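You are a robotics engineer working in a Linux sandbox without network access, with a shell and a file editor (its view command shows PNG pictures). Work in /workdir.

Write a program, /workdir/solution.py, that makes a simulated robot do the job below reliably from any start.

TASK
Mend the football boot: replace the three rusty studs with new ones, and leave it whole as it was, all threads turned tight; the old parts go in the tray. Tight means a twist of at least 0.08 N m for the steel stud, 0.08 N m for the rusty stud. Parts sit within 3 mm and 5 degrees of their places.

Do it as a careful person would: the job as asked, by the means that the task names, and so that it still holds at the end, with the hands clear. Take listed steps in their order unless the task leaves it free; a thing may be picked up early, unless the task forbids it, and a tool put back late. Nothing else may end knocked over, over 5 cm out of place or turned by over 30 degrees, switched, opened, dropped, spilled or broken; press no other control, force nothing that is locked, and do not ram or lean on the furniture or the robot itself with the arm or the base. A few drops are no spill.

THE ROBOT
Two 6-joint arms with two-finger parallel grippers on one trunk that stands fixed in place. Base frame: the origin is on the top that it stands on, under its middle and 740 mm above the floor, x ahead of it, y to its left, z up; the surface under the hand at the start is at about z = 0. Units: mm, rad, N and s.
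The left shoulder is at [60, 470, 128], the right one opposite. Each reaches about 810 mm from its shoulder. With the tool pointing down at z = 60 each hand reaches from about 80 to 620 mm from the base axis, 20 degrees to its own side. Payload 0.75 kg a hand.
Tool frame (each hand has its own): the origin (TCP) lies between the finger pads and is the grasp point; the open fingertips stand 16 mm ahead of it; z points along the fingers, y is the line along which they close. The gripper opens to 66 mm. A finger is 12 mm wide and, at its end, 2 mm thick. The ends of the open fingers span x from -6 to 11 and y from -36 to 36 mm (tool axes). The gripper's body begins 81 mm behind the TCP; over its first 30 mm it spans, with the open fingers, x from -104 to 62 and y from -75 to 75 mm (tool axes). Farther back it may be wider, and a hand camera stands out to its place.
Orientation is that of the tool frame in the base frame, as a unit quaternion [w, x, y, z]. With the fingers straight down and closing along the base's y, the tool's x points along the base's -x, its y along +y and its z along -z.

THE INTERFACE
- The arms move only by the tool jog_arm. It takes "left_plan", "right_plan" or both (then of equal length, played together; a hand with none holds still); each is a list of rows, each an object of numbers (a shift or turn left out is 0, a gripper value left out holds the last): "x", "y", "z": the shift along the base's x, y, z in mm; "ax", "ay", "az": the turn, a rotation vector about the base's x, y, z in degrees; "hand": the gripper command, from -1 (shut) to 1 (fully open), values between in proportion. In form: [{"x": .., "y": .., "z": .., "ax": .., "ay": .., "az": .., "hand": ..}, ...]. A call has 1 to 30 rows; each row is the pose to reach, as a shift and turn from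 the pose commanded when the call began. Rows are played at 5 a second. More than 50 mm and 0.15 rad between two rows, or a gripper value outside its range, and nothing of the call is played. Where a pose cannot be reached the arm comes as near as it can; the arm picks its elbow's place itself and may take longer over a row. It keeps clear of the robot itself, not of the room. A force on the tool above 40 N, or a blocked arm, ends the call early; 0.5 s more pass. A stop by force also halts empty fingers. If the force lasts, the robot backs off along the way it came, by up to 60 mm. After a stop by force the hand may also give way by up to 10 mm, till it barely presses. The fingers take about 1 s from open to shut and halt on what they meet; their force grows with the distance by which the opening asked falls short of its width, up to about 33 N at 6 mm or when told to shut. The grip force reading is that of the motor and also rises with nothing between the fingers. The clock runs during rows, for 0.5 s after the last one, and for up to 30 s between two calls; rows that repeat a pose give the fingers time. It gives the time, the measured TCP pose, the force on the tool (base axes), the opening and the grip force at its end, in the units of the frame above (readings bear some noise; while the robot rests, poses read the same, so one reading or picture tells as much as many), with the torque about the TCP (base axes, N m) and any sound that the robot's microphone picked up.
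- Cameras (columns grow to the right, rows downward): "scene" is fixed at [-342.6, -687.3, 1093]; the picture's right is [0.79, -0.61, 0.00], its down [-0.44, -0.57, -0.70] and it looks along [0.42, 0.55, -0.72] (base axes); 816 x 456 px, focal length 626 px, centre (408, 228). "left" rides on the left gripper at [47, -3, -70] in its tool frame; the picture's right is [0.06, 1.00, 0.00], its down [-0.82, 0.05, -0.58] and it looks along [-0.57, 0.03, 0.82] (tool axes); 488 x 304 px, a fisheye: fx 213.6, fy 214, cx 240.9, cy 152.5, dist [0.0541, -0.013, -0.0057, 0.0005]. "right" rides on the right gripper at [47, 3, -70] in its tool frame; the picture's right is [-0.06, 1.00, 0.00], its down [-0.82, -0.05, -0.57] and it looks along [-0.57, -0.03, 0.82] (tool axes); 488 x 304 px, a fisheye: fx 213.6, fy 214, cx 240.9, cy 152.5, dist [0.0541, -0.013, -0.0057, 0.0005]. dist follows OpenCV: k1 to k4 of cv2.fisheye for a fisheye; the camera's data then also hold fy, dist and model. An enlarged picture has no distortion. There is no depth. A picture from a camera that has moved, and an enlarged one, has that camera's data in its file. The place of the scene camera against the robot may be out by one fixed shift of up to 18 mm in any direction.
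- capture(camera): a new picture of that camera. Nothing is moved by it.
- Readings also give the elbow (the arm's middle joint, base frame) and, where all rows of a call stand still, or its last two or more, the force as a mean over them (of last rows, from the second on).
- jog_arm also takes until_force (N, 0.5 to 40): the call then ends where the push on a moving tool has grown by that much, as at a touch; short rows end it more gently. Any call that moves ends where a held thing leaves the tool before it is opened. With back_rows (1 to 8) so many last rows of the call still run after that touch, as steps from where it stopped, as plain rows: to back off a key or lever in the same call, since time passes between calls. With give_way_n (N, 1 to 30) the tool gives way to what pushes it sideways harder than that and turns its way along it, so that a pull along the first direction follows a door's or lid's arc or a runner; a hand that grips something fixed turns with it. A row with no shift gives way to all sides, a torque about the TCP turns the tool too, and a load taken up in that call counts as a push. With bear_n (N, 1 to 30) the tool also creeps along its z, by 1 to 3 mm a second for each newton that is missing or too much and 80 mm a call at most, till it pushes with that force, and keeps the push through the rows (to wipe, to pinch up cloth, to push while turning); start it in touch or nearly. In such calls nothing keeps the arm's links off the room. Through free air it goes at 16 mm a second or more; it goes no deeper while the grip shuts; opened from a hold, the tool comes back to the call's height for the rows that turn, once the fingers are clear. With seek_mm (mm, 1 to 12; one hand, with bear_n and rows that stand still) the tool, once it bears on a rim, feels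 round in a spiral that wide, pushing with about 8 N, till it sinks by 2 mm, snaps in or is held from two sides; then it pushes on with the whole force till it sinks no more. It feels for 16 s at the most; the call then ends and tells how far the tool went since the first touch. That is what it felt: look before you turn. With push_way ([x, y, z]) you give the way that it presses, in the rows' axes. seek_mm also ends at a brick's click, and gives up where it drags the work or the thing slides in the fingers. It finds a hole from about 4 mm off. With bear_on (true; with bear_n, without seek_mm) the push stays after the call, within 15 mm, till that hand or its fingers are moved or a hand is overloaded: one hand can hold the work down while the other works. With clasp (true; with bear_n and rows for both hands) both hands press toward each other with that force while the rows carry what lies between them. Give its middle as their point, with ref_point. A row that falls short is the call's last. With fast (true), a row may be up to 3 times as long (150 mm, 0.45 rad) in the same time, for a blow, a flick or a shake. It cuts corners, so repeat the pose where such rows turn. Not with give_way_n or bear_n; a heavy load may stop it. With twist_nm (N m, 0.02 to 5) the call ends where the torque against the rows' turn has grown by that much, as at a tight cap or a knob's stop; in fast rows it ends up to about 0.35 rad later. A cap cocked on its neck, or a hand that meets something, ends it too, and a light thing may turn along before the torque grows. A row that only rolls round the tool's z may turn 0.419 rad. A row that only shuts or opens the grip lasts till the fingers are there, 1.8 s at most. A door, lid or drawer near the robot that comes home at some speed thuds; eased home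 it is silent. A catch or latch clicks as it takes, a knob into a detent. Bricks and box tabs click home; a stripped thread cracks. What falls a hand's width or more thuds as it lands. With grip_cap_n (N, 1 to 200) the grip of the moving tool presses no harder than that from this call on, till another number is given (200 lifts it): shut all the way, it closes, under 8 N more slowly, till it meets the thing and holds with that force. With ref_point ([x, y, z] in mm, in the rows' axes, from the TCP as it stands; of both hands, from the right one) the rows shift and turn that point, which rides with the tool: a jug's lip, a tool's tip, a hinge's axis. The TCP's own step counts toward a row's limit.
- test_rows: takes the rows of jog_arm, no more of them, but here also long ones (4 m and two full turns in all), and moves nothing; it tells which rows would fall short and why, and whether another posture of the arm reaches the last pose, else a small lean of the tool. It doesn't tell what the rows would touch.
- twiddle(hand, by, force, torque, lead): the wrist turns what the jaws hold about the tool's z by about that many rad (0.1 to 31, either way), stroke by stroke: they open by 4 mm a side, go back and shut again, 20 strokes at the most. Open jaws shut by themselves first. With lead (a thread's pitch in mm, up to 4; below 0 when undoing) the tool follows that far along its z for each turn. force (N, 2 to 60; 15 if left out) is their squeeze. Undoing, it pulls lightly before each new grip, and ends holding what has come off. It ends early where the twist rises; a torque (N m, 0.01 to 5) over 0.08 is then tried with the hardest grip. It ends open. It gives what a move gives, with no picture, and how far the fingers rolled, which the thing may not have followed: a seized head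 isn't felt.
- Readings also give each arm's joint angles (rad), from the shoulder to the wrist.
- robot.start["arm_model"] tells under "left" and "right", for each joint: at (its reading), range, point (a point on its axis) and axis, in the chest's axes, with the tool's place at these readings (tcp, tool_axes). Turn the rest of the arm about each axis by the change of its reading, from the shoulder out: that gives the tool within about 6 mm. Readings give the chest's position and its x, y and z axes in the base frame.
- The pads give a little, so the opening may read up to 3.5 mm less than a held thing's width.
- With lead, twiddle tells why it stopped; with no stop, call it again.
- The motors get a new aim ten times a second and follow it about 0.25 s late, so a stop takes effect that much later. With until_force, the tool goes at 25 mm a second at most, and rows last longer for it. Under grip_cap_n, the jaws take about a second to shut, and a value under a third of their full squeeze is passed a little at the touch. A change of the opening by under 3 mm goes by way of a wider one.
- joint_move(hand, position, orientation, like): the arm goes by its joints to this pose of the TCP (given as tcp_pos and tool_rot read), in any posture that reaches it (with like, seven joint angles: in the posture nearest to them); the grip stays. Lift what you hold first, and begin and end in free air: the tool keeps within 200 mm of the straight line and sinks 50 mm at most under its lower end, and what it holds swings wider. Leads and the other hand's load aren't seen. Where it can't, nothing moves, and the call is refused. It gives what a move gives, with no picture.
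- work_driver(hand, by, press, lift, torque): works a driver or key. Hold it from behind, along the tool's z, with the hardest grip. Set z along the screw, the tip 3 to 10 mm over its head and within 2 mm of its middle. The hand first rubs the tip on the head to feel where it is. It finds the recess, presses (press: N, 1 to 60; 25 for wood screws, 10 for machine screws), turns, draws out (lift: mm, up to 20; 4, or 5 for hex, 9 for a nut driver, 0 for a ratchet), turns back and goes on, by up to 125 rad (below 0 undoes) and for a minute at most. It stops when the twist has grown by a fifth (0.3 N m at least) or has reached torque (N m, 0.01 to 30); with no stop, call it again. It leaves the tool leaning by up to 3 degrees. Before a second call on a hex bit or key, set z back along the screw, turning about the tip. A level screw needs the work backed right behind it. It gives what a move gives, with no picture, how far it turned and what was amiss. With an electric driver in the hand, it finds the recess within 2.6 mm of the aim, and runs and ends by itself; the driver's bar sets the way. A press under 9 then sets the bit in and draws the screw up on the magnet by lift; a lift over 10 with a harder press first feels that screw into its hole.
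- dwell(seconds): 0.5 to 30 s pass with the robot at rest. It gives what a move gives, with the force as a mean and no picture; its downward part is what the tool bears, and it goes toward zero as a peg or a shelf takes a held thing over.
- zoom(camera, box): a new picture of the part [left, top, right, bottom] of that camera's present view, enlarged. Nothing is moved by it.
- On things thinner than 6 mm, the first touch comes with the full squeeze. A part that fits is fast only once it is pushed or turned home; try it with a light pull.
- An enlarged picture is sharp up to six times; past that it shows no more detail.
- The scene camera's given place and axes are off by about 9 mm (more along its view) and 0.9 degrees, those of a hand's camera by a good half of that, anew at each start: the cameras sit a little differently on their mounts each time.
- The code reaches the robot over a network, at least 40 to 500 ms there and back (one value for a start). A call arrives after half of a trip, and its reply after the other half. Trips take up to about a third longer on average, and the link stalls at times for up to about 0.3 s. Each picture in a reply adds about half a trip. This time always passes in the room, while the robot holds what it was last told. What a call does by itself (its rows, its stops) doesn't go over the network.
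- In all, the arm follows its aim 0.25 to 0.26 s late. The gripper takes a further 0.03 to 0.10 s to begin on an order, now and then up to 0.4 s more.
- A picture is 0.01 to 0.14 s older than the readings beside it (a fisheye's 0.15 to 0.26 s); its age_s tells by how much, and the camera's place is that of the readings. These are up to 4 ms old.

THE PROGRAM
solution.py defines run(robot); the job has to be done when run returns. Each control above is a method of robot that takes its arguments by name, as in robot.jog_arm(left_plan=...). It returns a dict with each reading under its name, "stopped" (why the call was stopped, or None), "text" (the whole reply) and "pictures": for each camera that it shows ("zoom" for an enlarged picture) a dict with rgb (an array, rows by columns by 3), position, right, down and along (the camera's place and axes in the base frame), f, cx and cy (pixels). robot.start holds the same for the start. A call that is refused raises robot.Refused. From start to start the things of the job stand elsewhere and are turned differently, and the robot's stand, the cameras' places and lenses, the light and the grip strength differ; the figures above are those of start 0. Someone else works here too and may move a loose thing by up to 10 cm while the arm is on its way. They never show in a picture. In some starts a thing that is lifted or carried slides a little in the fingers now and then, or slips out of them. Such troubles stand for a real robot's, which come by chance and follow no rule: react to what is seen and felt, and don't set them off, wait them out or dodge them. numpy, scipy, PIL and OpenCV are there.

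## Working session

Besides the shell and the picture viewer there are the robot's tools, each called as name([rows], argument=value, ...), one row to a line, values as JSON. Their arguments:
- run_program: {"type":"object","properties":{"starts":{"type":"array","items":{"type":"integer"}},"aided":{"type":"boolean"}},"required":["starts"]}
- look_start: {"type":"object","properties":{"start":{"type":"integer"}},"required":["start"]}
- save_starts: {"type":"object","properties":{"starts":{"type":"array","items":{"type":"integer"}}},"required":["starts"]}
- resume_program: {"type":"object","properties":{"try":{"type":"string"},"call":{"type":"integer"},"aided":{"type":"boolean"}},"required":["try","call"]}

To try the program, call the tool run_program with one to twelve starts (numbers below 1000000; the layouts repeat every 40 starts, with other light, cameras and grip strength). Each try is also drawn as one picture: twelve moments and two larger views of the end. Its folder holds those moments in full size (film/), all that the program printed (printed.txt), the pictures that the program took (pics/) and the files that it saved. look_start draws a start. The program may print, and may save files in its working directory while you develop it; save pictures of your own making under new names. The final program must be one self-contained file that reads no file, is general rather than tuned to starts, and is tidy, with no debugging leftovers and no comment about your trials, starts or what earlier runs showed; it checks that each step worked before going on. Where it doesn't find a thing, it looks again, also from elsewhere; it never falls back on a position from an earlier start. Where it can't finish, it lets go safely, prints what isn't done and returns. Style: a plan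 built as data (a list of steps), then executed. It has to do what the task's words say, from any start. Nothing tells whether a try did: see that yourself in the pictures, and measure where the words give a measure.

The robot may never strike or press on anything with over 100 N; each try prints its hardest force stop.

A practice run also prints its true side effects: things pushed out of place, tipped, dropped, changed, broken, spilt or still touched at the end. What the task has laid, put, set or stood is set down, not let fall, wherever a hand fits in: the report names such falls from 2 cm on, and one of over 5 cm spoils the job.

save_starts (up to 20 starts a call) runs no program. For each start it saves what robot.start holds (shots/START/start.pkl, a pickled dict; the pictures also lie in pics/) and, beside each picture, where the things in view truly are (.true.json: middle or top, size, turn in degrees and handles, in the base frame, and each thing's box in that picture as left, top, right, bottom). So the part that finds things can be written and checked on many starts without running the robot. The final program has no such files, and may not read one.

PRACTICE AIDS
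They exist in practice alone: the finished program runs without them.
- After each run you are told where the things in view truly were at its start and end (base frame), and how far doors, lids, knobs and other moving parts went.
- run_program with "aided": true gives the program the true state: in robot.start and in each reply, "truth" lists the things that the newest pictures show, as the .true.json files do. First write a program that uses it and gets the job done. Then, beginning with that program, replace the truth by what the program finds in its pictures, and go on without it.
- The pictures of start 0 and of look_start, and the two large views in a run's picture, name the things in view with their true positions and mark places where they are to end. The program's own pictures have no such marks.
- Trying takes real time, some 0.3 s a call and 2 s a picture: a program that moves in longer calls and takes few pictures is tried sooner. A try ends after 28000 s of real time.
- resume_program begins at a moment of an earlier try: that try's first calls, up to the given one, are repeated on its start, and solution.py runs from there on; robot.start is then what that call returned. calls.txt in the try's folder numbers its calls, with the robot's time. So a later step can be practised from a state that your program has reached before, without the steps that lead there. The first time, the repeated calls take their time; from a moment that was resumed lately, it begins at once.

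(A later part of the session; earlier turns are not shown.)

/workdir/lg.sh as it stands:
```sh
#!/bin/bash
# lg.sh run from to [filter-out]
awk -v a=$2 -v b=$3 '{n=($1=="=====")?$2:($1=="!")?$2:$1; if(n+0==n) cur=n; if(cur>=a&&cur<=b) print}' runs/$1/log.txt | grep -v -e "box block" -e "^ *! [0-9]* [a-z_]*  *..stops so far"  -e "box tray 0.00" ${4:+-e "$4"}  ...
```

run_program(starts=[75,60,61,62,63,64,65,66], aided=true)

```text
start 75: the program ran to its end; ended at 1116 s after 665 calls; force stops 0; side effects: none; picture: runs/040_start75/film.png
truly, at the start (base frame, mm): steel stud middle [219.0, 110.0, 164.0], turned -90.0 degrees; steel stud middle [254.0, -155.0, 13.0], turned -164.0 degrees; steel stud middle [154.0, -220.0, 13.0], turned 106.0 degrees; steel stud middle [268.0, -25.0, 164.0], turned -90.0 degrees; steel stud middle [218.0, -80.0, 164.0], turned -90.0 degrees; steel stud middle [183.0, -402.0, 13.0], turned -126.0 degrees; rusty stud middle [261.0, 110.0, 164.0], turned -90.0 degrees; rusty stud middle [213.0, -25.0, 164.0], turned -90.0 degrees; rusty stud middle [267.0, -80.0, 164.0], turned -90.0 degrees; scrap tray top [407.0, 24.0, 4.0], turned 88.0 degrees; tray middle [407.0, 24.0, 14.0], turned 88.0 degrees; leaflet middle [561.0, -276.0, 133.0], turned -90.0 degrees
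truly, at the end (base frame, mm): steel stud middle [219.0, 110.0, 164.0], turned -90.0 degrees; steel stud middle [261.0, 110.0, 164.0], turned -66.0 degrees; steel stud middle [267.0, -80.0, 164.0], turned 95.0 degrees; steel stud middle [268.0, -25.0, 164.0], turned -90.0 degrees; steel stud middle [218.0, -80.0, 164.0], turned -90.0 degrees; steel stud middle [213.0, -25.0, 164.0], turned 104.0 degrees; rusty stud middle [409.0, 55.0, 17.0], turned -19.0 degrees; rusty stud middle [428.0, 20.0, 17.0], turned -98.0 degrees; rusty stud middle [390.0, 17.0, 14.0], turned 100.0 degrees; scrap tray top [408.0, 22.0, 4.0], turned 88.0 degrees; leaflet middle [561.0, -276.0, 133.0], turned -90.0 degrees
Planning anew: a stud is not where it was
Done: the new studs are tight, the old ones in the tray

start 60: the program ran to its end; ended at 1430 s after 795 calls; force stops 0; side effects: none; picture: runs/040_start60/film.png
truly, at the start (base frame, mm): steel stud middle [269.0, 60.0, 164.0], turned -90.0 degrees; steel stud middle [369.0, -46.0, 13.0], turned 38.0 degrees; steel stud middle [209.0, -300.0, 13.0], turned 77.0 degrees; steel stud middle [318.0, -75.0, 164.0], turned -90.0 degrees; steel stud middle [268.0, -130.0, 164.0], turned -90.0 degrees; steel stud middle [175.0, -244.0, 13.0], turned -39.0 degrees; rusty stud middle [311.0, 60.0, 164.0], turned -90.0 degrees; rusty stud middle [263.0, -75.0, 164.0], turned -90.0 degrees; rusty stud middle [317.0, -130.0, 164.0], turned -90.0 degrees; scrap tray top [410.0, 167.0, 4.0], turned -79.0 degrees; leaflet middle [510.0, -145.0, 133.0], turned -91.0 degrees
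truly, at the end (base frame, mm): steel stud middle [269.0, 60.0, 164.0], turned -90.0 degrees; steel stud middle [263.0, -75.0, 164.0], turned -81.0 degrees; steel stud middle [311.0, 60.0, 164.0], turned 133.0 degrees; steel stud middle [318.0, -75.0, 164.0], turned -90.0 degrees; steel stud middle [268.0, -130.0, 164.0], turned -90.0 degrees; steel stud middle [317.0, -130.0, 164.0], turned 130.0 degrees; rusty stud middle [408.0, 169.0, 17.0], turned -97.0 degrees; rusty stud middle [425.0, 125.0, 14.0], turned -169.0 degrees; rusty stud middle [401.0, 210.0, 14.0], turned 14.0 degrees; scrap tray top [410.0, 167.0, 4.0], turned -79.0 degrees
Planning anew: the right arm finds no free way
Planning anew: the right arm finds no free way
Planning anew: the right arm finds no free way
Planning anew: the right arm finds no free way
Planning anew: the stud did not come along
Done: the new studs are tight, the old ones in the tray

start 61: the program ran to its end; ended at 1157 s after 630 calls; force stops 0; side effects: none; picture: runs/040_start61/film.png
truly, at the start (base frame, mm): steel stud middle [219.0, 60.0, 164.0], turned -90.0 degrees; steel stud middle [174.0, -298.0, 13.0], turned 95.0 degrees; steel stud middle [146.0, -93.0, 13.0], turned 46.0 degrees; steel stud middle [268.0, -75.0, 164.0], turned -90.0 degrees; steel stud middle [218.0, -130.0, 164.0], turned -90.0 degrees; steel stud middle [171.0, -32.0, 13.0], turned 25.0 degrees; rusty stud middle [261.0, 60.0, 164.0], turned -90.0 degrees; rusty stud middle [213.0, -75.0, 164.0], turned -90.0 degrees; rusty stud middle [267.0, -130.0, 164.0], turned -90.0 degrees; scrap tray top [119.0, 175.0, 4.0], turned -90.0 degrees; leaflet middle [480.0, -196.0, 133.0], turned -89.0 degrees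; tray middle [119.0, 175.0, 14.0], turned -90.0 degrees
truly, at the end (base frame, mm): steel stud middle [219.0, 60.0, 164.0], turned -90.0 degrees; steel stud middle [267.0, -130.0, 164.0], turned -176.0 degrees; steel stud middle [213.0, -75.0, 164.0], turned -103.0 degrees; steel stud middle [268.0, -75.0, 164.0], turned -90.0 degrees; steel stud middle [218.0, -130.0, 164.0], turned -90.0 degrees; steel stud middle [261.0, 60.0, 164.0], turned 11.0 degrees; rusty stud middle [119.0, 199.0, 16.0], turned 173.0 degrees; rusty stud middle [116.0, 139.0, 14.0], turned 170.0 degrees; rusty stud middle [121.0, 173.0, 14.0], turned 166.0 degrees; scrap tray top [119.0, 175.0, 4.0], turned -90.0 degrees; leaflet middle [480.0, -196.0, 133.0], turned -89.0 degrees
Planning anew: a stud is not where it was
Done: the new studs are tight, the old ones in the tray

start 62: the program ran to its end; ended at 1235 s after 626 calls; force stops 0; side effects: none; picture: runs/040_start62/film.png
truly, at the start (base frame, mm): steel stud middle [219.0, 160.0, 164.0], turned -90.0 degrees; steel stud middle [172.0, 97.0, 10.0], turned 176.0 degrees; steel stud middle [125.0, 53.0, 13.0], turned -131.0 degrees; steel stud middle [268.0, 25.0, 164.0], turned -90.0 degrees; steel stud middle [218.0, -30.0, 164.0], turned -90.0 degrees; steel stud middle [304.0, -39.0, 13.0], turned 47.0 degrees; rusty stud middle [261.0, 160.0, 164.0], turned -90.0 degrees; rusty stud middle [213.0, 25.0, 164.0], turned -90.0 degrees; rusty stud middle [267.0, -30.0, 164.0], turned -90.0 degrees; scrap tray top [146.0, 273.0, 4.0], turned -113.0 degrees; tray middle [146.0, 273.0, 14.0], turned -113.0 degrees; leaflet middle [506.0, -251.0, 133.0], turned -83.0 degrees
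truly, at the end (base frame, mm): steel stud middle [219.0, 160.0, 164.0], turned -90.0 degrees; steel stud middle [267.0, -30.0, 164.0], turned -96.0 degrees; steel stud middle [261.0, 160.0, 164.0], turned -91.0 degrees; steel stud middle [268.0, 25.0, 164.0], turned -90.0 degrees; steel stud middle [218.0, -30.0, 164.0], turned -90.0 degrees; steel stud middle [213.0, 25.0, 164.0], turned -80.0 degrees; rusty stud middle [134.0, 242.0, 17.0], turned 128.0 degrees; rusty stud middle [148.0, 273.0, 17.0], turned 79.0 degrees; rusty stud middle [160.0, 302.0, 17.0], turned -89.0 degrees; scrap tray top [146.0, 272.0, 4.0], turned -113.0 degrees; leaflet middle [506.0, -251.0, 133.0], turned -83.0 degrees; tray middle [146.0, 272.0, 14.0], turned -113.0 degrees
Done: the new studs are tight, the old ones in the tray

start 63: the program ran to its end; ended at 1010 s after 612 calls; force stops 0; side effects: none; picture: runs/040_start63/film.png
truly, at the start (base frame, mm): steel stud middle [269.0, 60.0, 164.0], turned -90.0 degrees; steel stud middle [194.0, -224.0, 13.0], turned 20.0 degrees; steel stud middle [234.0, -283.0, 13.0], turned -36.0 degrees; steel stud middle [318.0, -75.0, 164.0], turned -90.0 degrees; steel stud middle [268.0, -130.0, 164.0], turned -90.0 degrees; steel stud middle [372.0, -417.0, 10.0], turned -1.0 degrees; rusty stud middle [311.0, 60.0, 164.0], turned -90.0 degrees; rusty stud middle [263.0, -75.0, 164.0], turned -90.0 degrees; rusty stud middle [317.0, -130.0, 164.0], turned -90.0 degrees; scrap tray top [151.0, 25.0, 4.0], turned 108.0 degrees; leaflet middle [574.0, -300.0, 133.0], turned -82.0 degrees; tray middle [151.0, 25.0, 14.0], turned 108.0 degrees
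truly, at the end (base frame, mm): steel stud middle [269.0, 60.0, 164.0], turned -90.0 degrees; steel stud middle [317.0, -130.0, 164.0], turned 32.0 degrees; steel stud middle [311.0, 60.0, 164.0], turned 38.0 degrees; steel stud middle [318.0, -75.0, 164.0], turned -90.0 degrees; steel stud middle [268.0, -130.0, 164.0], turned -90.0 degrees; steel stud middle [263.0, -75.0, 164.0], turned 81.0 degrees; rusty stud middle [136.0, 70.0, 15.0], turned 172.0 degrees; rusty stud middle [163.0, 2.0, 14.0], turned -170.0 degrees; rusty stud middle [148.0, 47.0, 14.0], turned 20.0 degrees; scrap tray top [151.0, 24.0, 4.0], turned 108.0 degrees; leaflet middle [574.0, -300.0, 133.0], turned -82.0 degrees
Planning anew: the stud does not show in the tray
Done: the new studs are tight, the old ones in the tray

start 64: the program ran to its end; ended at 1045 s after 664 calls; force stops 0; side effects: none; picture: runs/040_start64/film.png
truly, at the start (base frame, mm): steel stud middle [219.0, 60.0, 164.0], turned -90.0 degrees; steel stud middle [146.0, -227.0, 13.0], turned 78.0 degrees; steel stud middle [159.0, -266.0, 13.0], turned 153.0 degrees; steel stud middle [268.0, -75.0, 164.0], turned -90.0 degrees; steel stud middle [218.0, -130.0, 164.0], turned -90.0 degrees; steel stud middle [355.0, -102.0, 13.0], turned 16.0 degrees; rusty stud middle [261.0, 60.0, 164.0], turned -90.0 degrees; rusty stud middle [213.0, -75.0, 164.0], turned -90.0 degrees; rusty stud middle [267.0, -130.0, 164.0], turned -90.0 degrees; scrap tray top [134.0, 261.0, 4.0], turned -111.0 degrees; leaflet middle [454.0, -359.0, 133.0], turned -82.0 degrees; tray middle [134.0, 261.0, 14.0], turned -111.0 degrees
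truly, at the end (base frame, mm): steel stud middle [219.0, 60.0, 164.0], turned -90.0 degrees; steel stud middle [267.0, -130.0, 164.0], turned 82.0 degrees; steel stud middle [213.0, -75.0, 164.0], turned 98.0 degrees; steel stud middle [268.0, -75.0, 164.0], turned -90.0 degrees; steel stud middle [218.0, -130.0, 164.0], turned -90.0 degrees; steel stud middle [261.0, 60.0, 164.0], turned 115.0 degrees; rusty stud middle [146.0, 293.0, 17.0], turned -40.0 degrees; rusty stud middle [146.0, 246.0, 14.0], turned -141.0 degrees; rusty stud middle [106.0, 278.0, 13.0], turned -119.0 degrees; scrap tray top [134.0, 261.0, 4.0], turned -111.0 degrees; leaflet middle [454.0, -359.0, 133.0], turned -82.0 degrees; tray middle [134.0, 261.0, 14.0], turned -111.0 degrees
Planning anew: the fingers do not get to the stud
Done: the new studs are tight, the old ones in the tray

start 65: the program ran to its end; ended at 1003 s after 583 calls; force stops 0; side effects: none; picture: runs/040_start65/film.png
truly, at the start (base frame, mm): steel stud middle [169.0, 210.0, 164.0], turned -90.0 degrees; steel stud middle [127.0, -146.0, 13.0], turned 146.0 degrees; steel stud middle [64.0, -124.0, 13.0], turned 29.0 degrees; steel stud middle [218.0, 75.0, 164.0], turned -90.0 degrees; steel stud middle [168.0, 20.0, 164.0], turned -90.0 degrees; steel stud middle [252.0, 26.0, 13.0], turned -113.0 degrees; rusty stud middle [211.0, 210.0, 164.0], turned -90.0 degrees; rusty stud middle [163.0, 75.0, 164.0], turned -90.0 degrees; rusty stud middle [217.0, 20.0, 164.0], turned -90.0 degrees; scrap tray top [318.0, 372.0, 4.0], turned -67.0 degrees; tray middle [318.0, 372.0, 14.0], turned -67.0 degrees; leaflet middle [457.0, -153.0, 133.0], turned -103.0 degrees
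truly, at the end (base frame, mm): steel stud middle [169.0, 210.0, 164.0], turned -90.0 degrees; steel stud middle [163.0, 75.0, 164.0], turned -128.0 degrees; steel stud middle [217.0, 20.0, 164.0], turned -70.0 degrees; steel stud middle [218.0, 75.0, 164.0], turned -90.0 degrees; steel stud middle [168.0, 20.0, 164.0], turned -90.0 degrees; steel stud middle [211.0, 210.0, 164.0], turned -60.0 degrees; rusty stud middle [332.0, 343.0, 17.0], turned -172.0 degrees; rusty stud middle [307.0, 402.0, 17.0], turned 25.0 degrees; rusty stud middle [319.0, 371.0, 17.0], turned -85.0 degrees; scrap tray top [318.0, 372.0, 4.0], turned -67.0 degrees; tray middle [318.0, 372.0, 14.0], turned -67.0 degrees; leaflet middle [457.0, -153.0, 133.0], turned -103.0 degrees
Done: the new studs are tight, the old ones in the tray

start 66: the program ran to its end; ended at 1127 s after 617 calls; force stops 0; side effects: none; picture: runs/040_start66/film.png
truly, at the start (base frame, mm): steel stud middle [269.0, 210.0, 164.0], turned -90.0 degrees; steel stud middle [413.0, 111.0, 13.0], turned -178.0 degrees; steel stud middle [352.0, -57.0, 13.0], turned -29.0 degrees; steel stud middle [318.0, 75.0, 164.0], turned -90.0 degrees; steel stud middle [268.0, 20.0, 164.0], turned -90.0 degrees; steel stud middle [282.0, -72.0, 13.0], turned 145.0 degrees; rusty stud middle [311.0, 210.0, 164.0], turned -90.0 degrees; rusty stud middle [263.0, 75.0, 164.0], turned -90.0 degrees; rusty stud middle [317.0, 20.0, 164.0], turned -90.0 degrees; scrap tray top [314.0, 324.0, 4.0], turned -12.0 degrees; tray middle [314.0, 324.0, 14.0], turned -12.0 degrees
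truly, at the end (base frame, mm): steel stud middle [269.0, 210.0, 164.0], turned -90.0 degrees; steel stud middle [311.0, 210.0, 164.0], turned 25.0 degrees; steel stud middle [317.0, 20.0, 164.0], turned -45.0 degrees; steel stud middle [318.0, 75.0, 164.0], turned -90.0 degrees; steel stud middle [268.0, 20.0, 164.0], turned -90.0 degrees; steel stud middle [263.0, 75.0, 164.0], turned -91.0 degrees; rusty stud middle [284.0, 330.0, 17.0], turned 52.0 degrees; rusty stud middle [316.0, 324.0, 17.0], turned -16.0 degrees; rusty stud middle [348.0, 316.0, 17.0], turned -112.0 degrees; scrap tray top [315.0, 324.0, 4.0], turned -12.0 degrees; tray middle [315.0, 324.0, 14.0], turned -12.0 degrees
Done: the new studs are tight, the old ones in the tray
```

```bash
cd /workdir && for s in 60 61 63 64 75; do echo "--- $s"; grep -e TROUBLE -e '   !' runs/040_start$s/log.txt | cut -c1-200; done; grep -e ===== -e TROUBLE runs/040_start60/log.txt | cut -c1-150
```

```text
--- 60
94 t210 r TROUBLE the right arm finds no free way
96 t235 r TROUBLE the right arm finds no free way
98 t259 r TROUBLE the right arm finds no free way
100 t285 r TROUBLE the right arm finds no free way
233 t555 r TROUBLE the stud did not come along
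--- 61
282 t545 r TROUBLE a stud is not where it was
--- 63
294 t504 r TROUBLE the stud does not show in the tray
--- 64
349 t568 r TROUBLE the fingers do not get to the stud
--- 75
407 t676 r TROUBLE a stud is not where it was
===== 0 t0 r step ready
===== 10 t11 r step find_boot
===== 14 t20 r step learn_arms
===== 42 t79 r step survey
===== 69 t116 r step drag l [374. -43.  15.] T[-0.3 -0.3 -0.9] [-1.1 81.3  0.   0.   0.   2.3]
===== 91 t179 r step drag r [391. -90.  11.] T[ 0.3  0.8 -0.5] [  6.2 -19.    0.    0.    0.  -11.1]
94 t210 r TROUBLE the right arm finds no free way
===== 95 t213 r step drag r [391. -90.  11.] T[ 0.3  0.8 -0.5] [  4.2 -31.5   0.    0.    0.  -16.6]
96 t235 r TROUBLE the right arm finds no free way
===== 97 t238 r step drag r [391. -90.  11.] T[ 0.3  0.8 -0.5] [  0.4 -36.3   0.    0.    0.  -17.3]
98 t259 r TROUBLE the right arm finds no free way
===== 99 t262 r step drag r [391. -90.  11.] T[ 0.3  0.8 -0.5] [  3.8 -32.4   0.    0.    0.  -16.2]
100 t285 r TROUBLE the right arm finds no free way
===== 101 t288 r step drag r [391. -90.  11.] T[ 0.1  0.7 -0.7] [ -13.5 -101.9    0.     0.     0.   -13.9]
===== 130 t350 r step drag r [ 382. -194.   11.] T[-0.   0.1 -1. ] [ 13.  -34.2   0.    0.    0.   -0.3]
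===== 152 t408 r step unscrew r 2
===== 199 t505 r step put_in r 2
===== 220 t534 r step pick l [268. -73. 169.] -20
233 t555 r TROUBLE the stud did not come along
===== 236 t558 r step unscrew l 5
===== 280 t651 r step lay_in_tray l
===== 299 t674 r step unscrew r 2
===== 312 t697 r step put_in r 2
===== 328 t714 r step pick l [268. -73. 169.] -20
===== 344 t740 r step lay_in_tray l
===== 365 t770 r step unscrew r 1
===== 412 t862 r step put_in r 2
===== 428 t879 r step pick l [268. -73. 169.] -20
===== 449 t910 r step lay_in_tray l
===== 471 t935 r step pick r [ 182. -242.   12.] 0
===== 488 t961 r step put_in r 1
===== 507 t984 r step screw_in r 1
===== 568 t1082 r step pick r [ 217. -298.   13.] -20
===== 581 t1098 r step put_in r 5
===== 599 t1125 r step screw_in l 5
===== 672 t1242 r step pick r [ 395. -229.   12.] -78
===== 688 t1265 r step put_in r 2
===== 708 t1292 r step screw_in r 2
===== 783 t1406 r step recount_tray
===== 792 t1420 r step back_out
===== 793 t1426 r step park r
===== 794 t1427 r step park l
```

View /workdir/runs/040_start60/film.png

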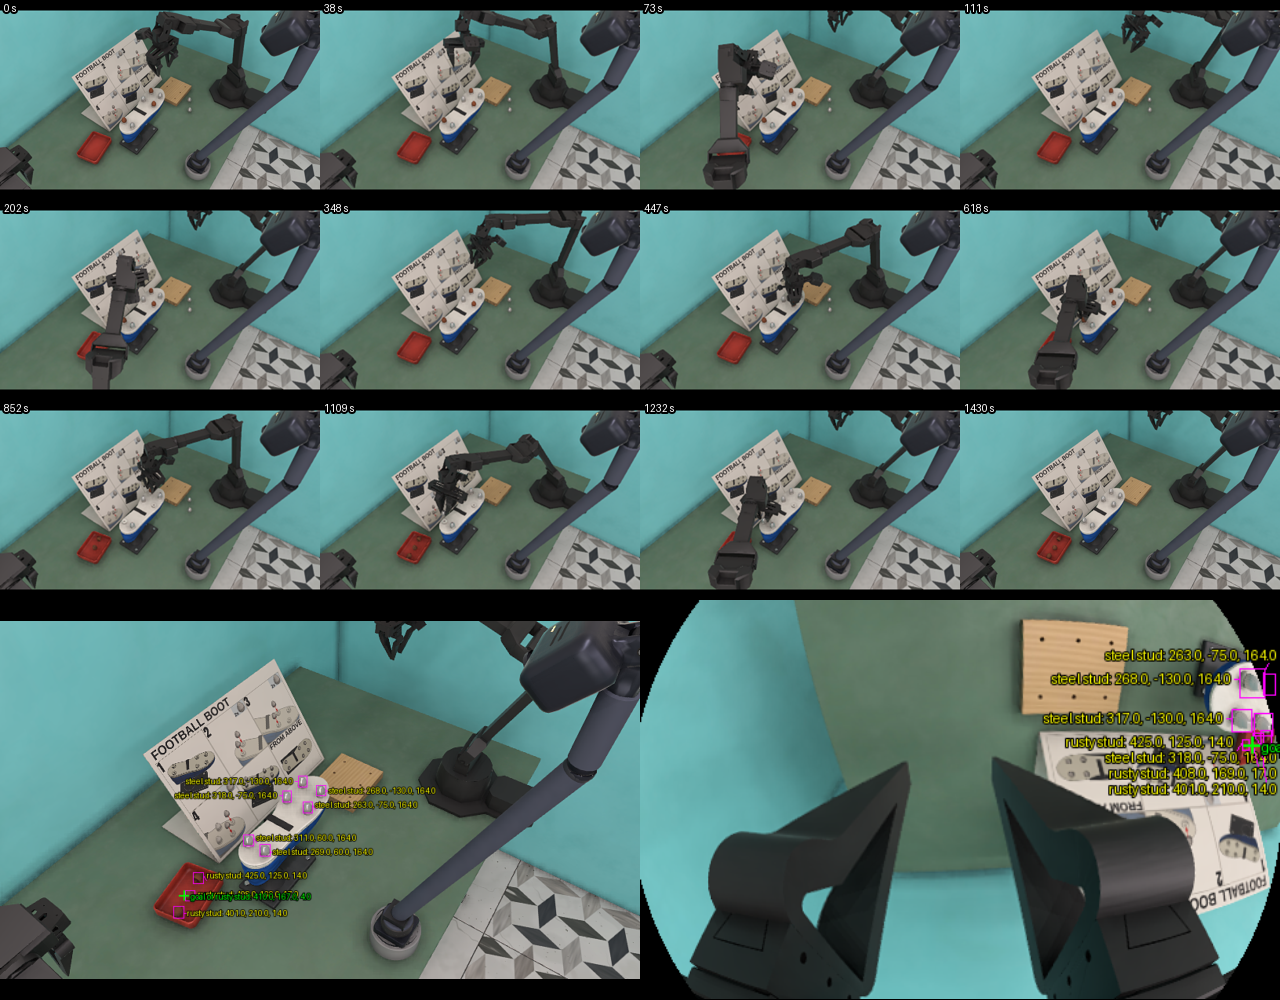

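```bash
cd /workdir && W=200 ./lg.sh 040_start60 199 236; echo; W=200 ./lg.sh 040_start60 299 312; echo; W=200 ./lg.sh 040_start63 270 312; echo;  W=200 ./lg.sh 040_start64 325 365
```

```text
199 t505 r held #33 0.82 [267.3 -72.9 196.9] tilt 0.0 band [-0.1 -0.2 13.9] slant -1.0 side 0.0 [('r', [263, -75, 198], -9, 1)]
===== 199 t505 r step put_in r 2
204 t518 r held #34 0.88 [267. -72. 199.5] tilt 0.0 band [ 0.9 -0.3 13.9] slant -1.0 side 0.0 [('r', [262, -73, 200], 37, 1)]
205 t518 r fix #35 0.78 [-0.1 0.1 0.1 -0. -0.2 0. ]
208 t521 r held #36 0.87 [266.7 -73.7 180.9] tilt 0.3 band [ 1. -0.3 13.7] slant -1.0 side 0.0 [('r', [262, -75, 181], 37, 1)]
209 t521 r fix #37 0.83 [-0.1 0.4 -0.1 -0.1 -0.1 -0. ]
213 t526 r at above [0.1 0.3 0.8] w 17.7 F [-0.2 -1.8 -1.3] Mz -0.01 [('r', [263, -75, 174], 37, 1)]
214 t528 r at pressed [-0.3 -0.1 -0.4] w 17.7 F [0.5 0.8 8.5] Mz 0.02 [('r', [263, -75, 169], 37, 0)]
217 t531 r yield [0.3 0.2 0.2]
217 t531 r off [-0.1 0.2 -0.5]
219 t533 r at released [0. 0. 0.] w 32.4 F [-0.8 -1.6 -2. ] Mz 0.02 [('r', [263, -75, 169], 36, 0)]
===== 220 t534 r step pick l [268. -73. 169.] -20
226 t546 l fix #38 0.88 [ 0.3 -0.7 -0. 0.1 -0.1 0. ]
229 t549 l fix #39 0.87 [-0. 0.2 0. 0. -0. 0. ]
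230 t551 l at eased in [ 0.5 0.3 -0.5] w 32.0 F [ 0.6 -0.7 1.2] Mz -0.03 [('r', [263, -75, 169], 36, 0)]
232 t554 l at pulled [0.1 0. 0. ] w 19.7 F [ -0.1 -0.6 -11.6] Mz 0.05 [('r', [263, -75, 169], 36, 0)]
233 t555 r TROUBLE the stud did not come along
236 t558 r plan unscrew l 5; lay_in_tray l; unscrew r 2; put_in r 2; pick l [268. -73. 169.] -20; lay_in_tray l; unscrew r 1; put_in r 2; pick l [ 323. -128. 164.] -20; lay_in_tray l; pick r [ 182. -2
===== 236 t558 r step unscrew l 5

299 t674 l stud #46 0.83 [410.5 172.9 17. ] tilt 0.0 [('r', [408, 169, 17], -97, 0)]
===== 299 t674 r step unscrew r 2
304 t685 r fix #47 0.84 [ 0.1 -0.2 0. -0.1 0. 0.1]
306 t688 r at eased in [-0.7 0.6 0.4] w 32.4 F [0.6 1.3 1.3] Mz -0.03 [('r', [263, -75, 169], 36, 0)]
309 t694 r at pulled [0.4 1.2 9.3] w 17.4 F [-0.2 0.2 -1.6] Mz -0.03 [('r', [264, -73, 178], -6, 0)]
312 t697 r held #48 0.81 [268.3 -72.3 197.2] tilt 0.2 band [-0.6 -0.3 12.1] slant -0.3 side 0.1 [('r', [264, -74, 198], -6, 0)]
===== 312 t697 r step put_in r 2

270 t473 r at pulled [-0.5 -1.1 8.1] w 17.4 F [ 0.4 -0.5 -1.6] Mz -0.02 [('r', [263, -76, 177], -11, 1)]
273 t476 r held #37 0.82 [261.8 -72.8 197. ] tilt 0.1 band [ 0. -0.5 12.8] slant -0.1 side -0.1 [('r', [263, -75, 198], -11, 1)]
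===== 273 t476 r step lay_in_tray r
276 t479 r wide #38
276 t479 r box tray 0.87 [150.1 25.3 1.5]
277 t479 r stud #39 0.81 [137.8 62. 17. ] tilt 0.1 [('r', [139, 61, 17], 168, 0)]
278 t479 r stud #40 0.80 [150.1 25.3 16.9] tilt 0.0 [('r', [151, 25, 17], 0, 0)]
279 t479 r held #41 0.86 [127.7 -0.3 245.8] tilt 10.1 band [ 0.1 -0.5 12.6] slant -0.2 side -0.2 [('r', [129, -1, 247], 5, 10)]
282 t490 r wide #42
282 t490 r traycheck 79 0 126 0
285 t494 r at laid [-0. -3.4 -0.6] w 17.4 F [-0.8 -0.4 0.2] Mz -0.00 [('r', [161, -13, 17], -131, 15)]
287 t496 r at released [0. 0. 0.] w 32.5 F [-0.6 -0.8 -0.2] Mz 0.01 [('r', [163, 2, 14], -170, 90)]
292 t504 r wide #43
292 t504 r box tray 0.75 [150.9 26.1 0.8]
293 t504 r stud #44 0.95 [162.8 4.9 12.7] tilt 90.0 [('r', [163, 2, 14], -170, 90)]
294 t504 r stud #45 0.94 [147. 48.9 14.5] tilt 113.9 [('r', [136, 70, 15], 172, 37), ('r', [148, 47, 14], 20, 114)]
294 t504 r TROUBLE the stud does not show in the tray
299 t512 r wide #46
299 t512 r box tray 0.79 [151.1 25.3 1.4]
300 t512 r stud #47 0.60 [137.5 67.9 16.3] tilt 38.0 [('r', [136, 70, 15], 172, 37), ('r', [148, 47, 14], 20, 114)]
301 t512 r stud #48 0.87 [147. 48.6 13.5] tilt 113.9 [('r', [136, 70, 15], 172, 37), ('r', [148, 47, 14], 20, 114)]
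302 t512 r stud #49 0.85 [134.8 71.3 14.4] tilt 38.0 [('r', [136, 70, 15], 172, 37)]
303 t512 r stud #50 0.86 [162.9 4.3 12.4] tilt 90.0 [('r', [163, 2, 14], -170, 90)]
304 t512 r stud #51 0.50 [173.6 82.2 13.7] tilt 114.0 []
304 t512 r plan pick r [ 196. -222. 13.] 0; put_in r 1; screw_in r 1; pick r [ 236. -281. 12.] -20; put_in r 5; screw_in l 5; pick r [ 373. -415. 11.] -78; put_in r 2; screw_in r 2
===== 304 t512 r step pick r [ 196. -222. 13.] 0
308 t532 r stud #52 0.94 [ 194.7 -222.1 13.7] tilt 0.0 [('s', [194, -224, 13], 20, 0)]
311 t535 r stud #53 0.92 [ 194.8 -222. 13.4] tilt 0.1 [('s', [194, -224, 13], 20, 0)]

328 t540 l wide #59
328 t540 l box tray 0.83 [135.7 259.8 0.7]
329 t540 l stud #60 0.86 [147.6 244.2 13.2] tilt 90.0 [('r', [146, 246, 14], -141, 90)]
330 t540 l stud #61 0.88 [107.9 276.4 13.3] tilt 90.0 [('r', [106, 278, 13], -119, 90)]
331 t540 l stud #62 0.89 [147.5 290.9 16.2] tilt 0.0 [('r', [146, 293, 17], -40, 0)]
===== 331 t540 r step pick r [ 354. -105. 14.] -20
337 t556 r stud #63 0.89 [ 354.5 -104.9 12.8] tilt 0.1 [('s', [355, -102, 13], 16, 0)]
340 t559 r stud #64 0.89 [ 354.3 -105.1 12.9] tilt 0.1 [('s', [355, -102, 13], 16, 0)]
349 t568 r at eased in [-1.6 -2.4 -3.9] w 31.6 F [-0.7 -1. -1.4] Mz -0.01 [('s', [355, -102, 13], 16, 0)]
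349 t568 r TROUBLE the fingers do not get to the stud
351 t570 r plan pick l [ 354. -105. 13.] -30; put_in l 5; screw_in l 5; pick r [ 145. -230. 14.] 0; put_in r 1; screw_in r 1; pick r [ 157. -269. 13.] 0; put_in r 2; screw_in r 2
===== 351 t570 r step pick l [ 354. -105. 13.] -30
358 t591 l stud #65 0.94 [ 354.8 -105.6 14. ] tilt 0.2 [('s', [355, -102, 13], 16, 0)]
361 t594 l stud #66 0.92 [ 354.8 -105.5 14. ] tilt 0.2 [('s', [355, -102, 13], 16, 0)]
```

run_program(starts=[80,81,82,83,84,85,86,87,88,89,90,91], aided=true)

```text
start 80: the program ran to its end; ended at 1044 s after 658 calls; force stops 0; side effects: none; picture: runs/041_start80/film.png
truly, at the start (base frame, mm): steel stud middle [169.0, 110.0, 164.0], turned -90.0 degrees; steel stud middle [245.0, -118.0, 13.0], turned 5.0 degrees; steel stud middle [97.0, -140.0, 13.0], turned -70.0 degrees; steel stud middle [218.0, -25.0, 164.0], turned -90.0 degrees; steel stud middle [168.0, -80.0, 164.0], turned -90.0 degrees; steel stud middle [266.0, -153.0, 13.0], turned -178.0 degrees; rusty stud middle [211.0, 110.0, 164.0], turned -90.0 degrees; rusty stud middle [163.0, -25.0, 164.0], turned -90.0 degrees; rusty stud middle [217.0, -80.0, 164.0], turned -90.0 degrees; scrap tray top [240.0, 240.0, 4.0], turned 160.0 degrees; tray middle [240.0, 240.0, 14.0], turned 160.0 degrees; leaflet middle [430.0, -102.0, 133.0], turned -83.0 degrees
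truly, at the end (base frame, mm): steel stud middle [169.0, 110.0, 164.0], turned -90.0 degrees; steel stud middle [211.0, 110.0, 164.0], turned -37.0 degrees; steel stud middle [163.0, -25.0, 164.0], turned 99.0 degrees; steel stud middle [218.0, -25.0, 164.0], turned -90.0 degrees; steel stud middle [168.0, -80.0, 164.0], turned -90.0 degrees; steel stud middle [217.0, -80.0, 164.0], turned 66.0 degrees; rusty stud middle [271.0, 229.0, 17.0], turned -117.0 degrees; rusty stud middle [240.0, 240.0, 17.0], turned 11.0 degrees; rusty stud middle [209.0, 252.0, 17.0], turned -161.0 degrees; scrap tray top [240.0, 240.0, 4.0], turned 160.0 degrees; tray middle [240.0, 240.0, 14.0], turned 160.0 degrees
Planning anew: a stud is not where it was
Done: the new studs are tight, the old ones in the tray

start 81: the program ran to its end; ended at 1205 s after 727 calls; force stops 0; side effects: none; picture: runs/041_start81/film.png
truly, at the start (base frame, mm): steel stud middle [219.0, 60.0, 164.0], turned -90.0 degrees; steel stud middle [165.0, -383.0, 10.0], turned 77.0 degrees; steel stud middle [224.0, -223.0, 13.0], turned 12.0 degrees; steel stud middle [268.0, -75.0, 164.0], turned -90.0 degrees; steel stud middle [218.0, -130.0, 164.0], turned -90.0 degrees; steel stud middle [125.0, -188.0, 13.0], turned 91.0 degrees; rusty stud middle [261.0, 60.0, 164.0], turned -90.0 degrees; rusty stud middle [213.0, -75.0, 164.0], turned -90.0 degrees; rusty stud middle [267.0, -130.0, 164.0], turned -90.0 degrees; scrap tray top [221.0, 184.0, 4.0], turned 7.0 degrees; leaflet middle [465.0, -217.0, 133.0], turned -88.0 degrees; tray middle [221.0, 184.0, 14.0], turned 7.0 degrees
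truly, at the end (base frame, mm): steel stud middle [219.0, 60.0, 164.0], turned -90.0 degrees; steel stud middle [261.0, 60.0, 164.0], turned 82.0 degrees; steel stud middle [213.0, -75.0, 164.0], turned 110.0 degrees; steel stud middle [268.0, -75.0, 164.0], turned -90.0 degrees; steel stud middle [218.0, -130.0, 164.0], turned -90.0 degrees; steel stud middle [267.0, -130.0, 164.0], turned 70.0 degrees; rusty stud middle [203.0, 178.0, 14.0], turned 4.0 degrees; rusty stud middle [222.0, 203.0, 14.0], turned 145.0 degrees; rusty stud middle [237.0, 173.0, 14.0], turned 94.0 degrees; scrap tray top [221.0, 182.0, 4.0], turned 7.0 degrees; leaflet middle [465.0, -217.0, 133.0], turned -88.0 degrees; tray middle [221.0, 182.0, 14.0], turned 7.0 degrees
Planning anew: the fingers do not get to the stud
Done: the new studs are tight, the old ones in the tray

start 82: the program ran to its end; ended at 876 s after 517 calls; force stops 0; side effects: none; picture: runs/041_start82/film.png
truly, at the start (base frame, mm): steel stud middle [219.0, 110.0, 164.0], turned -90.0 degrees; steel stud middle [183.0, -385.0, 13.0], turned 41.0 degrees; steel stud middle [122.0, -163.0, 13.0], turned -22.0 degrees; steel stud middle [268.0, -25.0, 164.0], turned -90.0 degrees; steel stud middle [218.0, -80.0, 164.0], turned -90.0 degrees; steel stud middle [132.0, -79.0, 13.0], turned 132.0 degrees; rusty stud middle [261.0, 110.0, 164.0], turned -90.0 degrees; rusty stud middle [213.0, -25.0, 164.0], turned -90.0 degrees; rusty stud middle [267.0, -80.0, 164.0], turned -90.0 degrees; scrap tray top [246.0, 287.0, 4.0], turned -97.0 degrees; tray middle [246.0, 287.0, 14.0], turned -97.0 degrees; leaflet middle [462.0, -327.0, 133.0], turned -106.0 degrees
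truly, at the end (base frame, mm): steel stud middle [219.0, 110.0, 164.0], turned -90.0 degrees; steel stud middle [140.0, -319.0, 13.0], turned 17.0 degrees; steel stud middle [267.0, -80.0, 164.0], turned 111.0 degrees; steel stud middle [268.0, -25.0, 164.0], turned -90.0 degrees; steel stud middle [218.0, -80.0, 164.0], turned -90.0 degrees; steel stud middle [261.0, 110.0, 164.0], turned -175.0 degrees; rusty stud middle [253.0, 296.0, 15.0], turned 70.0 degrees; rusty stud middle [257.0, 333.0, 14.0], turned -10.0 degrees; rusty stud middle [240.0, 270.0, 14.0], turned 58.0 degrees; scrap tray top [246.0, 286.0, 4.0], turned -97.0 degrees; leaflet middle [462.0, -327.0, 133.0], turned -106.0 degrees; tray middle [246.0, 286.0, 14.0], turned -97.0 degrees
Planning anew: a stud is not where it was
Not done: 1 sockets are empty

start 83: the program ran to its end; ended at 943 s after 622 calls; force stops 0; side effects: none; picture: runs/041_start83/film.png
truly, at the start (base frame, mm): steel stud middle [269.0, 110.0, 164.0], turned -90.0 degrees; steel stud middle [409.0, -55.0, 13.0], turned 55.0 degrees; steel stud middle [216.0, -61.0, 13.0], turned -85.0 degrees; steel stud middle [318.0, -25.0, 164.0], turned -90.0 degrees; steel stud middle [268.0, -80.0, 164.0], turned -90.0 degrees; steel stud middle [246.0, -370.0, 13.0], turned 126.0 degrees; rusty stud middle [311.0, 110.0, 164.0], turned -90.0 degrees; rusty stud middle [263.0, -25.0, 164.0], turned -90.0 degrees; rusty stud middle [317.0, -80.0, 164.0], turned -90.0 degrees; scrap tray top [153.0, 101.0, 4.0], turned -153.0 degrees; tray middle [153.0, 101.0, 14.0], turned -153.0 degrees; leaflet middle [570.0, -188.0, 133.0], turned -88.0 degrees
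truly, at the end (base frame, mm): steel stud middle [269.0, 110.0, 164.0], turned -90.0 degrees; steel stud middle [317.0, -80.0, 164.0], turned 74.0 degrees; steel stud middle [311.0, 110.0, 164.0], turned 24.0 degrees; steel stud middle [318.0, -25.0, 164.0], turned -90.0 degrees; steel stud middle [268.0, -80.0, 164.0], turned -90.0 degrees; steel stud middle [263.0, -25.0, 164.0], turned -22.0 degrees; rusty stud middle [128.0, 110.0, 17.0], turned -172.0 degrees; rusty stud middle [169.0, 109.0, 14.0], turned -64.0 degrees; rusty stud middle [134.0, 82.0, 14.0], turned -48.0 degrees; scrap tray top [153.0, 102.0, 4.0], turned -153.0 degrees
Done: the new studs are tight, the old ones in the tray

start 84: the program ran to its end; ended at 1118 s after 672 calls; force stops 0; side effects: none; picture: runs/041_start84/film.png
truly, at the start (base frame, mm): steel stud middle [169.0, 110.0, 164.0], turned -90.0 degrees; steel stud middle [89.0, -241.0, 13.0], turned -81.0 degrees; steel stud middle [290.0, -162.0, 13.0], turned 42.0 degrees; steel stud middle [218.0, -25.0, 164.0], turned -90.0 degrees; steel stud middle [168.0, -80.0, 164.0], turned -90.0 degrees; steel stud middle [98.0, -86.0, 13.0], turned -125.0 degrees; rusty stud middle [211.0, 110.0, 164.0], turned -90.0 degrees; rusty stud middle [163.0, -25.0, 164.0], turned -90.0 degrees; rusty stud middle [217.0, -80.0, 164.0], turned -90.0 degrees; scrap tray top [233.0, 302.0, 4.0], turned -73.0 degrees; leaflet middle [479.0, -218.0, 133.0], turned -97.0 degrees; tray middle [233.0, 302.0, 14.0], turned -73.0 degrees
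truly, at the end (base frame, mm): steel stud middle [169.0, 110.0, 164.0], turned -90.0 degrees; steel stud middle [211.0, 110.0, 164.0], turned 116.0 degrees; steel stud middle [217.0, -80.0, 164.0], turned 117.0 degrees; steel stud middle [218.0, -25.0, 164.0], turned -90.0 degrees; steel stud middle [168.0, -80.0, 164.0], turned -90.0 degrees; steel stud middle [163.0, -25.0, 164.0], turned -175.0 degrees; rusty stud middle [201.0, 294.0, 14.0], turned -74.0 degrees; rusty stud middle [240.0, 286.0, 17.0], turned -158.0 degrees; rusty stud middle [228.0, 318.0, 17.0], turned -41.0 degrees; scrap tray top [234.0, 301.0, 4.0], turned -73.0 degrees; tray middle [234.0, 301.0, 14.0], turned -73.0 degrees; leaflet middle [479.0, -218.0, 133.0], turned -97.0 degrees
Planning anew: the stud has slipped out of the fingers
Done: the new studs are tight, the old ones in the tray

start 85: the program ran to its end; ended at 1199 s after 635 calls; force stops 0; side effects: none; picture: runs/041_start85/film.png
truly, at the start (base frame, mm): steel stud middle [269.0, 60.0, 164.0], turned -90.0 degrees; steel stud middle [416.0, -74.0, 13.0], turned 47.0 degrees; steel stud middle [297.0, -436.0, 13.0], turned 72.0 degrees; steel stud middle [318.0, -75.0, 164.0], turned -90.0 degrees; steel stud middle [268.0, -130.0, 164.0], turned -90.0 degrees; steel stud middle [407.0, -385.0, 10.0], turned -126.0 degrees; rusty stud middle [311.0, 60.0, 164.0], turned -90.0 degrees; rusty stud middle [263.0, -75.0, 164.0], turned -90.0 degrees; rusty stud middle [317.0, -130.0, 164.0], turned -90.0 degrees; scrap tray top [213.0, 212.0, 4.0], turned -87.0 degrees; leaflet middle [557.0, -253.0, 133.0], turned -92.0 degrees; tray middle [213.0, 212.0, 14.0], turned -87.0 degrees
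truly, at the end (base frame, mm): steel stud middle [269.0, 60.0, 164.0], turned -90.0 degrees; steel stud middle [317.0, -130.0, 164.0], turned -103.0 degrees; steel stud middle [263.0, -75.0, 164.0], turned -95.0 degrees; steel stud middle [318.0, -75.0, 164.0], turned -90.0 degrees; steel stud middle [268.0, -130.0, 164.0], turned -90.0 degrees; steel stud middle [311.0, 60.0, 164.0], turned 175.0 degrees; rusty stud middle [213.0, 245.0, 17.0], turned -27.0 degrees; rusty stud middle [215.0, 201.0, 14.0], turned 0.0 degrees; rusty stud middle [216.0, 174.0, 14.0], turned -2.0 degrees; scrap tray top [213.0, 211.0, 4.0], turned -87.0 degrees; tray middle [213.0, 211.0, 14.0], turned -87.0 degrees; leaflet middle [557.0, -253.0, 133.0], turned -92.0 degrees
Done: the new studs are tight, the old ones in the tray

start 86: the program ran to its end; ended at 947 s after 641 calls; force stops 0; side effects: none; picture: runs/041_start86/film.png
truly, at the start (base frame, mm): steel stud middle [219.0, 60.0, 164.0], turned -90.0 degrees; steel stud middle [178.0, -231.0, 13.0], turned -108.0 degrees; steel stud middle [151.0, -32.0, 13.0], turned 135.0 degrees; steel stud middle [268.0, -75.0, 164.0], turned -90.0 degrees; steel stud middle [218.0, -130.0, 164.0], turned -90.0 degrees; steel stud middle [134.0, -183.0, 13.0], turned -170.0 degrees; rusty stud middle [261.0, 60.0, 164.0], turned -90.0 degrees; rusty stud middle [213.0, -75.0, 164.0], turned -90.0 degrees; rusty stud middle [267.0, -130.0, 164.0], turned -90.0 degrees; scrap tray top [302.0, 176.0, 4.0], turned 6.0 degrees; tray middle [302.0, 176.0, 14.0], turned 6.0 degrees; leaflet middle [491.0, -173.0, 133.0], turned -108.0 degrees
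truly, at the end (base frame, mm): steel stud middle [219.0, 60.0, 164.0], turned -90.0 degrees; steel stud middle [213.0, -75.0, 164.0], turned -107.0 degrees; steel stud middle [261.0, 60.0, 164.0], turned -74.0 degrees; steel stud middle [268.0, -75.0, 164.0], turned -90.0 degrees; steel stud middle [218.0, -130.0, 164.0], turned -90.0 degrees; steel stud middle [267.0, -130.0, 164.0], turned -37.0 degrees; rusty stud middle [317.0, 168.0, 14.0], turned 117.0 degrees; rusty stud middle [293.0, 198.0, 14.0], turned -26.0 degrees; rusty stud middle [286.0, 167.0, 14.0], turned 2.0 degrees; scrap tray top [304.0, 173.0, 4.0], turned 6.0 degrees; leaflet middle [491.0, -173.0, 133.0], turned -108.0 degrees; tray middle [304.0, 173.0, 14.0], turned 6.0 degrees
Done: the new studs are tight, the old ones in the tray

start 87: the program ran to its end; ended at 1037 s after 679 calls; force stops 0; side effects: none; picture: runs/041_start87/film.png
truly, at the start (base frame, mm): steel stud middle [269.0, 10.0, 164.0], turned -90.0 degrees; steel stud middle [309.0, -484.0, 13.0], turned -106.0 degrees; steel stud middle [189.0, -207.0, 13.0], turned -94.0 degrees; steel stud middle [318.0, -125.0, 164.0], turned -90.0 degrees; steel stud middle [268.0, -180.0, 164.0], turned -90.0 degrees; steel stud middle [227.0, -330.0, 13.0], turned 95.0 degrees; rusty stud middle [311.0, 10.0, 164.0], turned -90.0 degrees; rusty stud middle [263.0, -125.0, 164.0], turned -90.0 degrees; rusty stud middle [317.0, -180.0, 164.0], turned -90.0 degrees; scrap tray top [354.0, 213.0, 4.0], turned -96.0 degrees; leaflet middle [506.0, -341.0, 133.0], turned -90.0 degrees; tray middle [354.0, 213.0, 14.0], turned -96.0 degrees
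truly, at the end (base frame, mm): steel stud middle [269.0, 10.0, 164.0], turned -90.0 degrees; steel stud middle [263.0, -125.0, 164.0], turned 109.0 degrees; steel stud middle [317.0, -180.0, 164.0], turned 3.0 degrees; steel stud middle [318.0, -125.0, 164.0], turned -90.0 degrees; steel stud middle [268.0, -180.0, 164.0], turned -90.0 degrees; steel stud middle [311.0, 10.0, 164.0], turned 78.0 degrees; rusty stud middle [353.0, 182.0, 17.0], turned 157.0 degrees; rusty stud middle [342.0, 216.0, 14.0], turned 85.0 degrees; rusty stud middle [358.0, 234.0, 14.0], turned 0.0 degrees; scrap tray top [354.0, 213.0, 4.0], turned -96.0 degrees; leaflet middle [506.0, -341.0, 133.0], turned -90.0 degrees; tray middle [354.0, 213.0, 14.0], turned -96.0 degrees
Done: the new studs are tight, the old ones in the tray

start 88: the program ran to its end; ended at 1106 s after 584 calls; force stops 0; side effects: none; picture: runs/041_start88/film.png
truly, at the start (base frame, mm): steel stud middle [219.0, 210.0, 164.0], turned -90.0 degrees; steel stud middle [317.0, 103.0, 13.0], turned 21.0 degrees; steel stud middle [133.0, -248.0, 13.0], turned 133.0 degrees; steel stud middle [268.0, 75.0, 164.0], turned -90.0 degrees; steel stud middle [218.0, 20.0, 164.0], turned -90.0 degrees; steel stud middle [185.0, -53.0, 13.0], turned -9.0 degrees; rusty stud middle [261.0, 210.0, 164.0], turned -90.0 degrees; rusty stud middle [213.0, 75.0, 164.0], turned -90.0 degrees; rusty stud middle [267.0, 20.0, 164.0], turned -90.0 degrees; scrap tray top [239.0, 364.0, 4.0], turned -79.0 degrees; tray middle [239.0, 364.0, 14.0], turned -79.0 degrees; leaflet middle [509.0, -180.0, 133.0], turned -100.0 degrees
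truly, at the end (base frame, mm): steel stud middle [219.0, 210.0, 164.0], turned -90.0 degrees; steel stud middle [213.0, 75.0, 164.0], turned -67.0 degrees; steel stud middle [267.0, 20.0, 164.0], turned 110.0 degrees; steel stud middle [268.0, 75.0, 164.0], turned -90.0 degrees; steel stud middle [218.0, 20.0, 164.0], turned -90.0 degrees; steel stud middle [261.0, 210.0, 164.0], turned 102.0 degrees; rusty stud middle [235.0, 411.0, 14.0], turned 8.0 degrees; rusty stud middle [235.0, 370.0, 15.0], turned 83.0 degrees; rusty stud middle [245.0, 347.0, 14.0], turned 12.0 degrees; scrap tray top [240.0, 363.0, 4.0], turned -79.0 degrees; tray middle [240.0, 363.0, 14.0], turned -79.0 degrees; leaflet middle [509.0, -180.0, 133.0], turned -100.0 degrees
Planning anew: a stud is not where it was
Done: the new studs are tight, the old ones in the tray

start 89: the program ran to its end; ended at 1029 s after 634 calls; force stops 0; side effects: none; picture: runs/041_start89/film.png
truly, at the start (base frame, mm): steel stud middle [219.0, 60.0, 164.0], turned -90.0 degrees; steel stud middle [115.0, -173.0, 13.0], turned -90.0 degrees; steel stud middle [357.0, -82.0, 13.0], turned -142.0 degrees; steel stud middle [268.0, -75.0, 164.0], turned -90.0 degrees; steel stud middle [218.0, -130.0, 164.0], turned -90.0 degrees; steel stud middle [201.0, -165.0, 13.0], turned -178.0 degrees; rusty stud middle [261.0, 60.0, 164.0], turned -90.0 degrees; rusty stud middle [213.0, -75.0, 164.0], turned -90.0 degrees; rusty stud middle [267.0, -130.0, 164.0], turned -90.0 degrees; scrap tray top [205.0, 170.0, 4.0], turned 37.0 degrees; tray middle [205.0, 170.0, 14.0], turned 37.0 degrees; leaflet middle [478.0, -400.0, 133.0], turned -82.0 degrees
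truly, at the end (base frame, mm): steel stud middle [219.0, 60.0, 164.0], turned -90.0 degrees; steel stud middle [213.0, -75.0, 164.0], turned -125.0 degrees; steel stud middle [267.0, -130.0, 164.0], turned -137.0 degrees; steel stud middle [268.0, -75.0, 164.0], turned -90.0 degrees; steel stud middle [218.0, -130.0, 164.0], turned -90.0 degrees; steel stud middle [261.0, 60.0, 164.0], turned 179.0 degrees; rusty stud middle [192.0, 159.0, 17.0], turned -30.0 degrees; rusty stud middle [225.0, 183.0, 14.0], turned -10.0 degrees; rusty stud middle [174.0, 193.0, 14.0], turned -50.0 degrees; scrap tray top [205.0, 170.0, 4.0], turned 37.0 degrees; leaflet middle [478.0, -400.0, 133.0], turned -82.0 degrees; tray middle [205.0, 170.0, 14.0], turned 37.0 degrees
Done: the new studs are tight, the old ones in the tray

start 90: the program ran to its end; ended at 1018 s after 587 calls; force stops 0; side effects: none; picture: runs/041_start90/film.png
truly, at the start (base frame, mm): steel stud middle [169.0, 110.0, 164.0], turned -90.0 degrees; steel stud middle [257.0, -173.0, 13.0], turned -39.0 degrees; steel stud middle [84.0, -107.0, 13.0], turned -174.0 degrees; steel stud middle [218.0, -25.0, 164.0], turned -90.0 degrees; steel stud middle [168.0, -80.0, 164.0], turned -90.0 degrees; steel stud middle [95.0, -272.0, 10.0], turned 37.0 degrees; rusty stud middle [211.0, 110.0, 164.0], turned -90.0 degrees; rusty stud middle [163.0, -25.0, 164.0], turned -90.0 degrees; rusty stud middle [217.0, -80.0, 164.0], turned -90.0 degrees; scrap tray top [17.0, 174.0, 4.0], turned 12.0 degrees; leaflet middle [469.0, -300.0, 133.0], turned -99.0 degrees; tray middle [17.0, 174.0, 14.0], turned 12.0 degrees
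truly, at the end (base frame, mm): steel stud middle [169.0, 110.0, 164.0], turned -90.0 degrees; steel stud middle [163.0, -25.0, 164.0], turned -146.0 degrees; steel stud middle [211.0, 110.0, 164.0], turned 15.0 degrees; steel stud middle [218.0, -25.0, 164.0], turned -90.0 degrees; steel stud middle [168.0, -80.0, 164.0], turned -90.0 degrees; steel stud middle [217.0, -80.0, 164.0], turned -30.0 degrees; rusty stud middle [31.0, 194.0, 17.0], turned 1.0 degrees; rusty stud middle [-13.0, 169.0, 17.0], turned 101.0 degrees; rusty stud middle [25.0, 160.0, 14.0], turned 27.0 degrees; scrap tray top [17.0, 174.0, 4.0], turned 12.0 degrees; leaflet middle [469.0, -300.0, 133.0], turned -99.0 degrees
Done: the new studs are tight, the old ones in the tray

start 91: the program ran to its end; ended at 946 s after 606 calls; force stops 0; side effects: none; picture: runs/041_start91/film.png
truly, at the start (base frame, mm): steel stud middle [269.0, 160.0, 164.0], turned -90.0 degrees; steel stud middle [194.0, -318.0, 13.0], turned -176.0 degrees; steel stud middle [217.0, -255.0, 9.0], turned -87.0 degrees; steel stud middle [318.0, 25.0, 164.0], turned -90.0 degrees; steel stud middle [268.0, -30.0, 164.0], turned -90.0 degrees; steel stud middle [380.0, -108.0, 13.0], turned 179.0 degrees; rusty stud middle [311.0, 160.0, 164.0], turned -90.0 degrees; rusty stud middle [263.0, 25.0, 164.0], turned -90.0 degrees; rusty stud middle [317.0, -30.0, 164.0], turned -90.0 degrees; scrap tray top [310.0, 314.0, 4.0], turned -126.0 degrees; tray middle [310.0, 314.0, 14.0], turned -126.0 degrees
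truly, at the end (base frame, mm): steel stud middle [269.0, 160.0, 164.0], turned -90.0 degrees; steel stud middle [317.0, -30.0, 164.0], turned -150.0 degrees; steel stud middle [311.0, 160.0, 164.0], turned -71.0 degrees; steel stud middle [318.0, 25.0, 164.0], turned -90.0 degrees; steel stud middle [268.0, -30.0, 164.0], turned -90.0 degrees; steel stud middle [263.0, 25.0, 164.0], turned 80.0 degrees; rusty stud middle [290.0, 287.0, 17.0], turned 102.0 degrees; rusty stud middle [333.0, 319.0, 17.0], turned -135.0 degrees; rusty stud middle [299.0, 329.0, 14.0], turned -141.0 degrees; scrap tray top [309.0, 314.0, 4.0], turned -126.0 degrees; tray middle [309.0, 314.0, 14.0], turned -126.0 degrees
Done: the new studs are tight, the old ones in the tray
```

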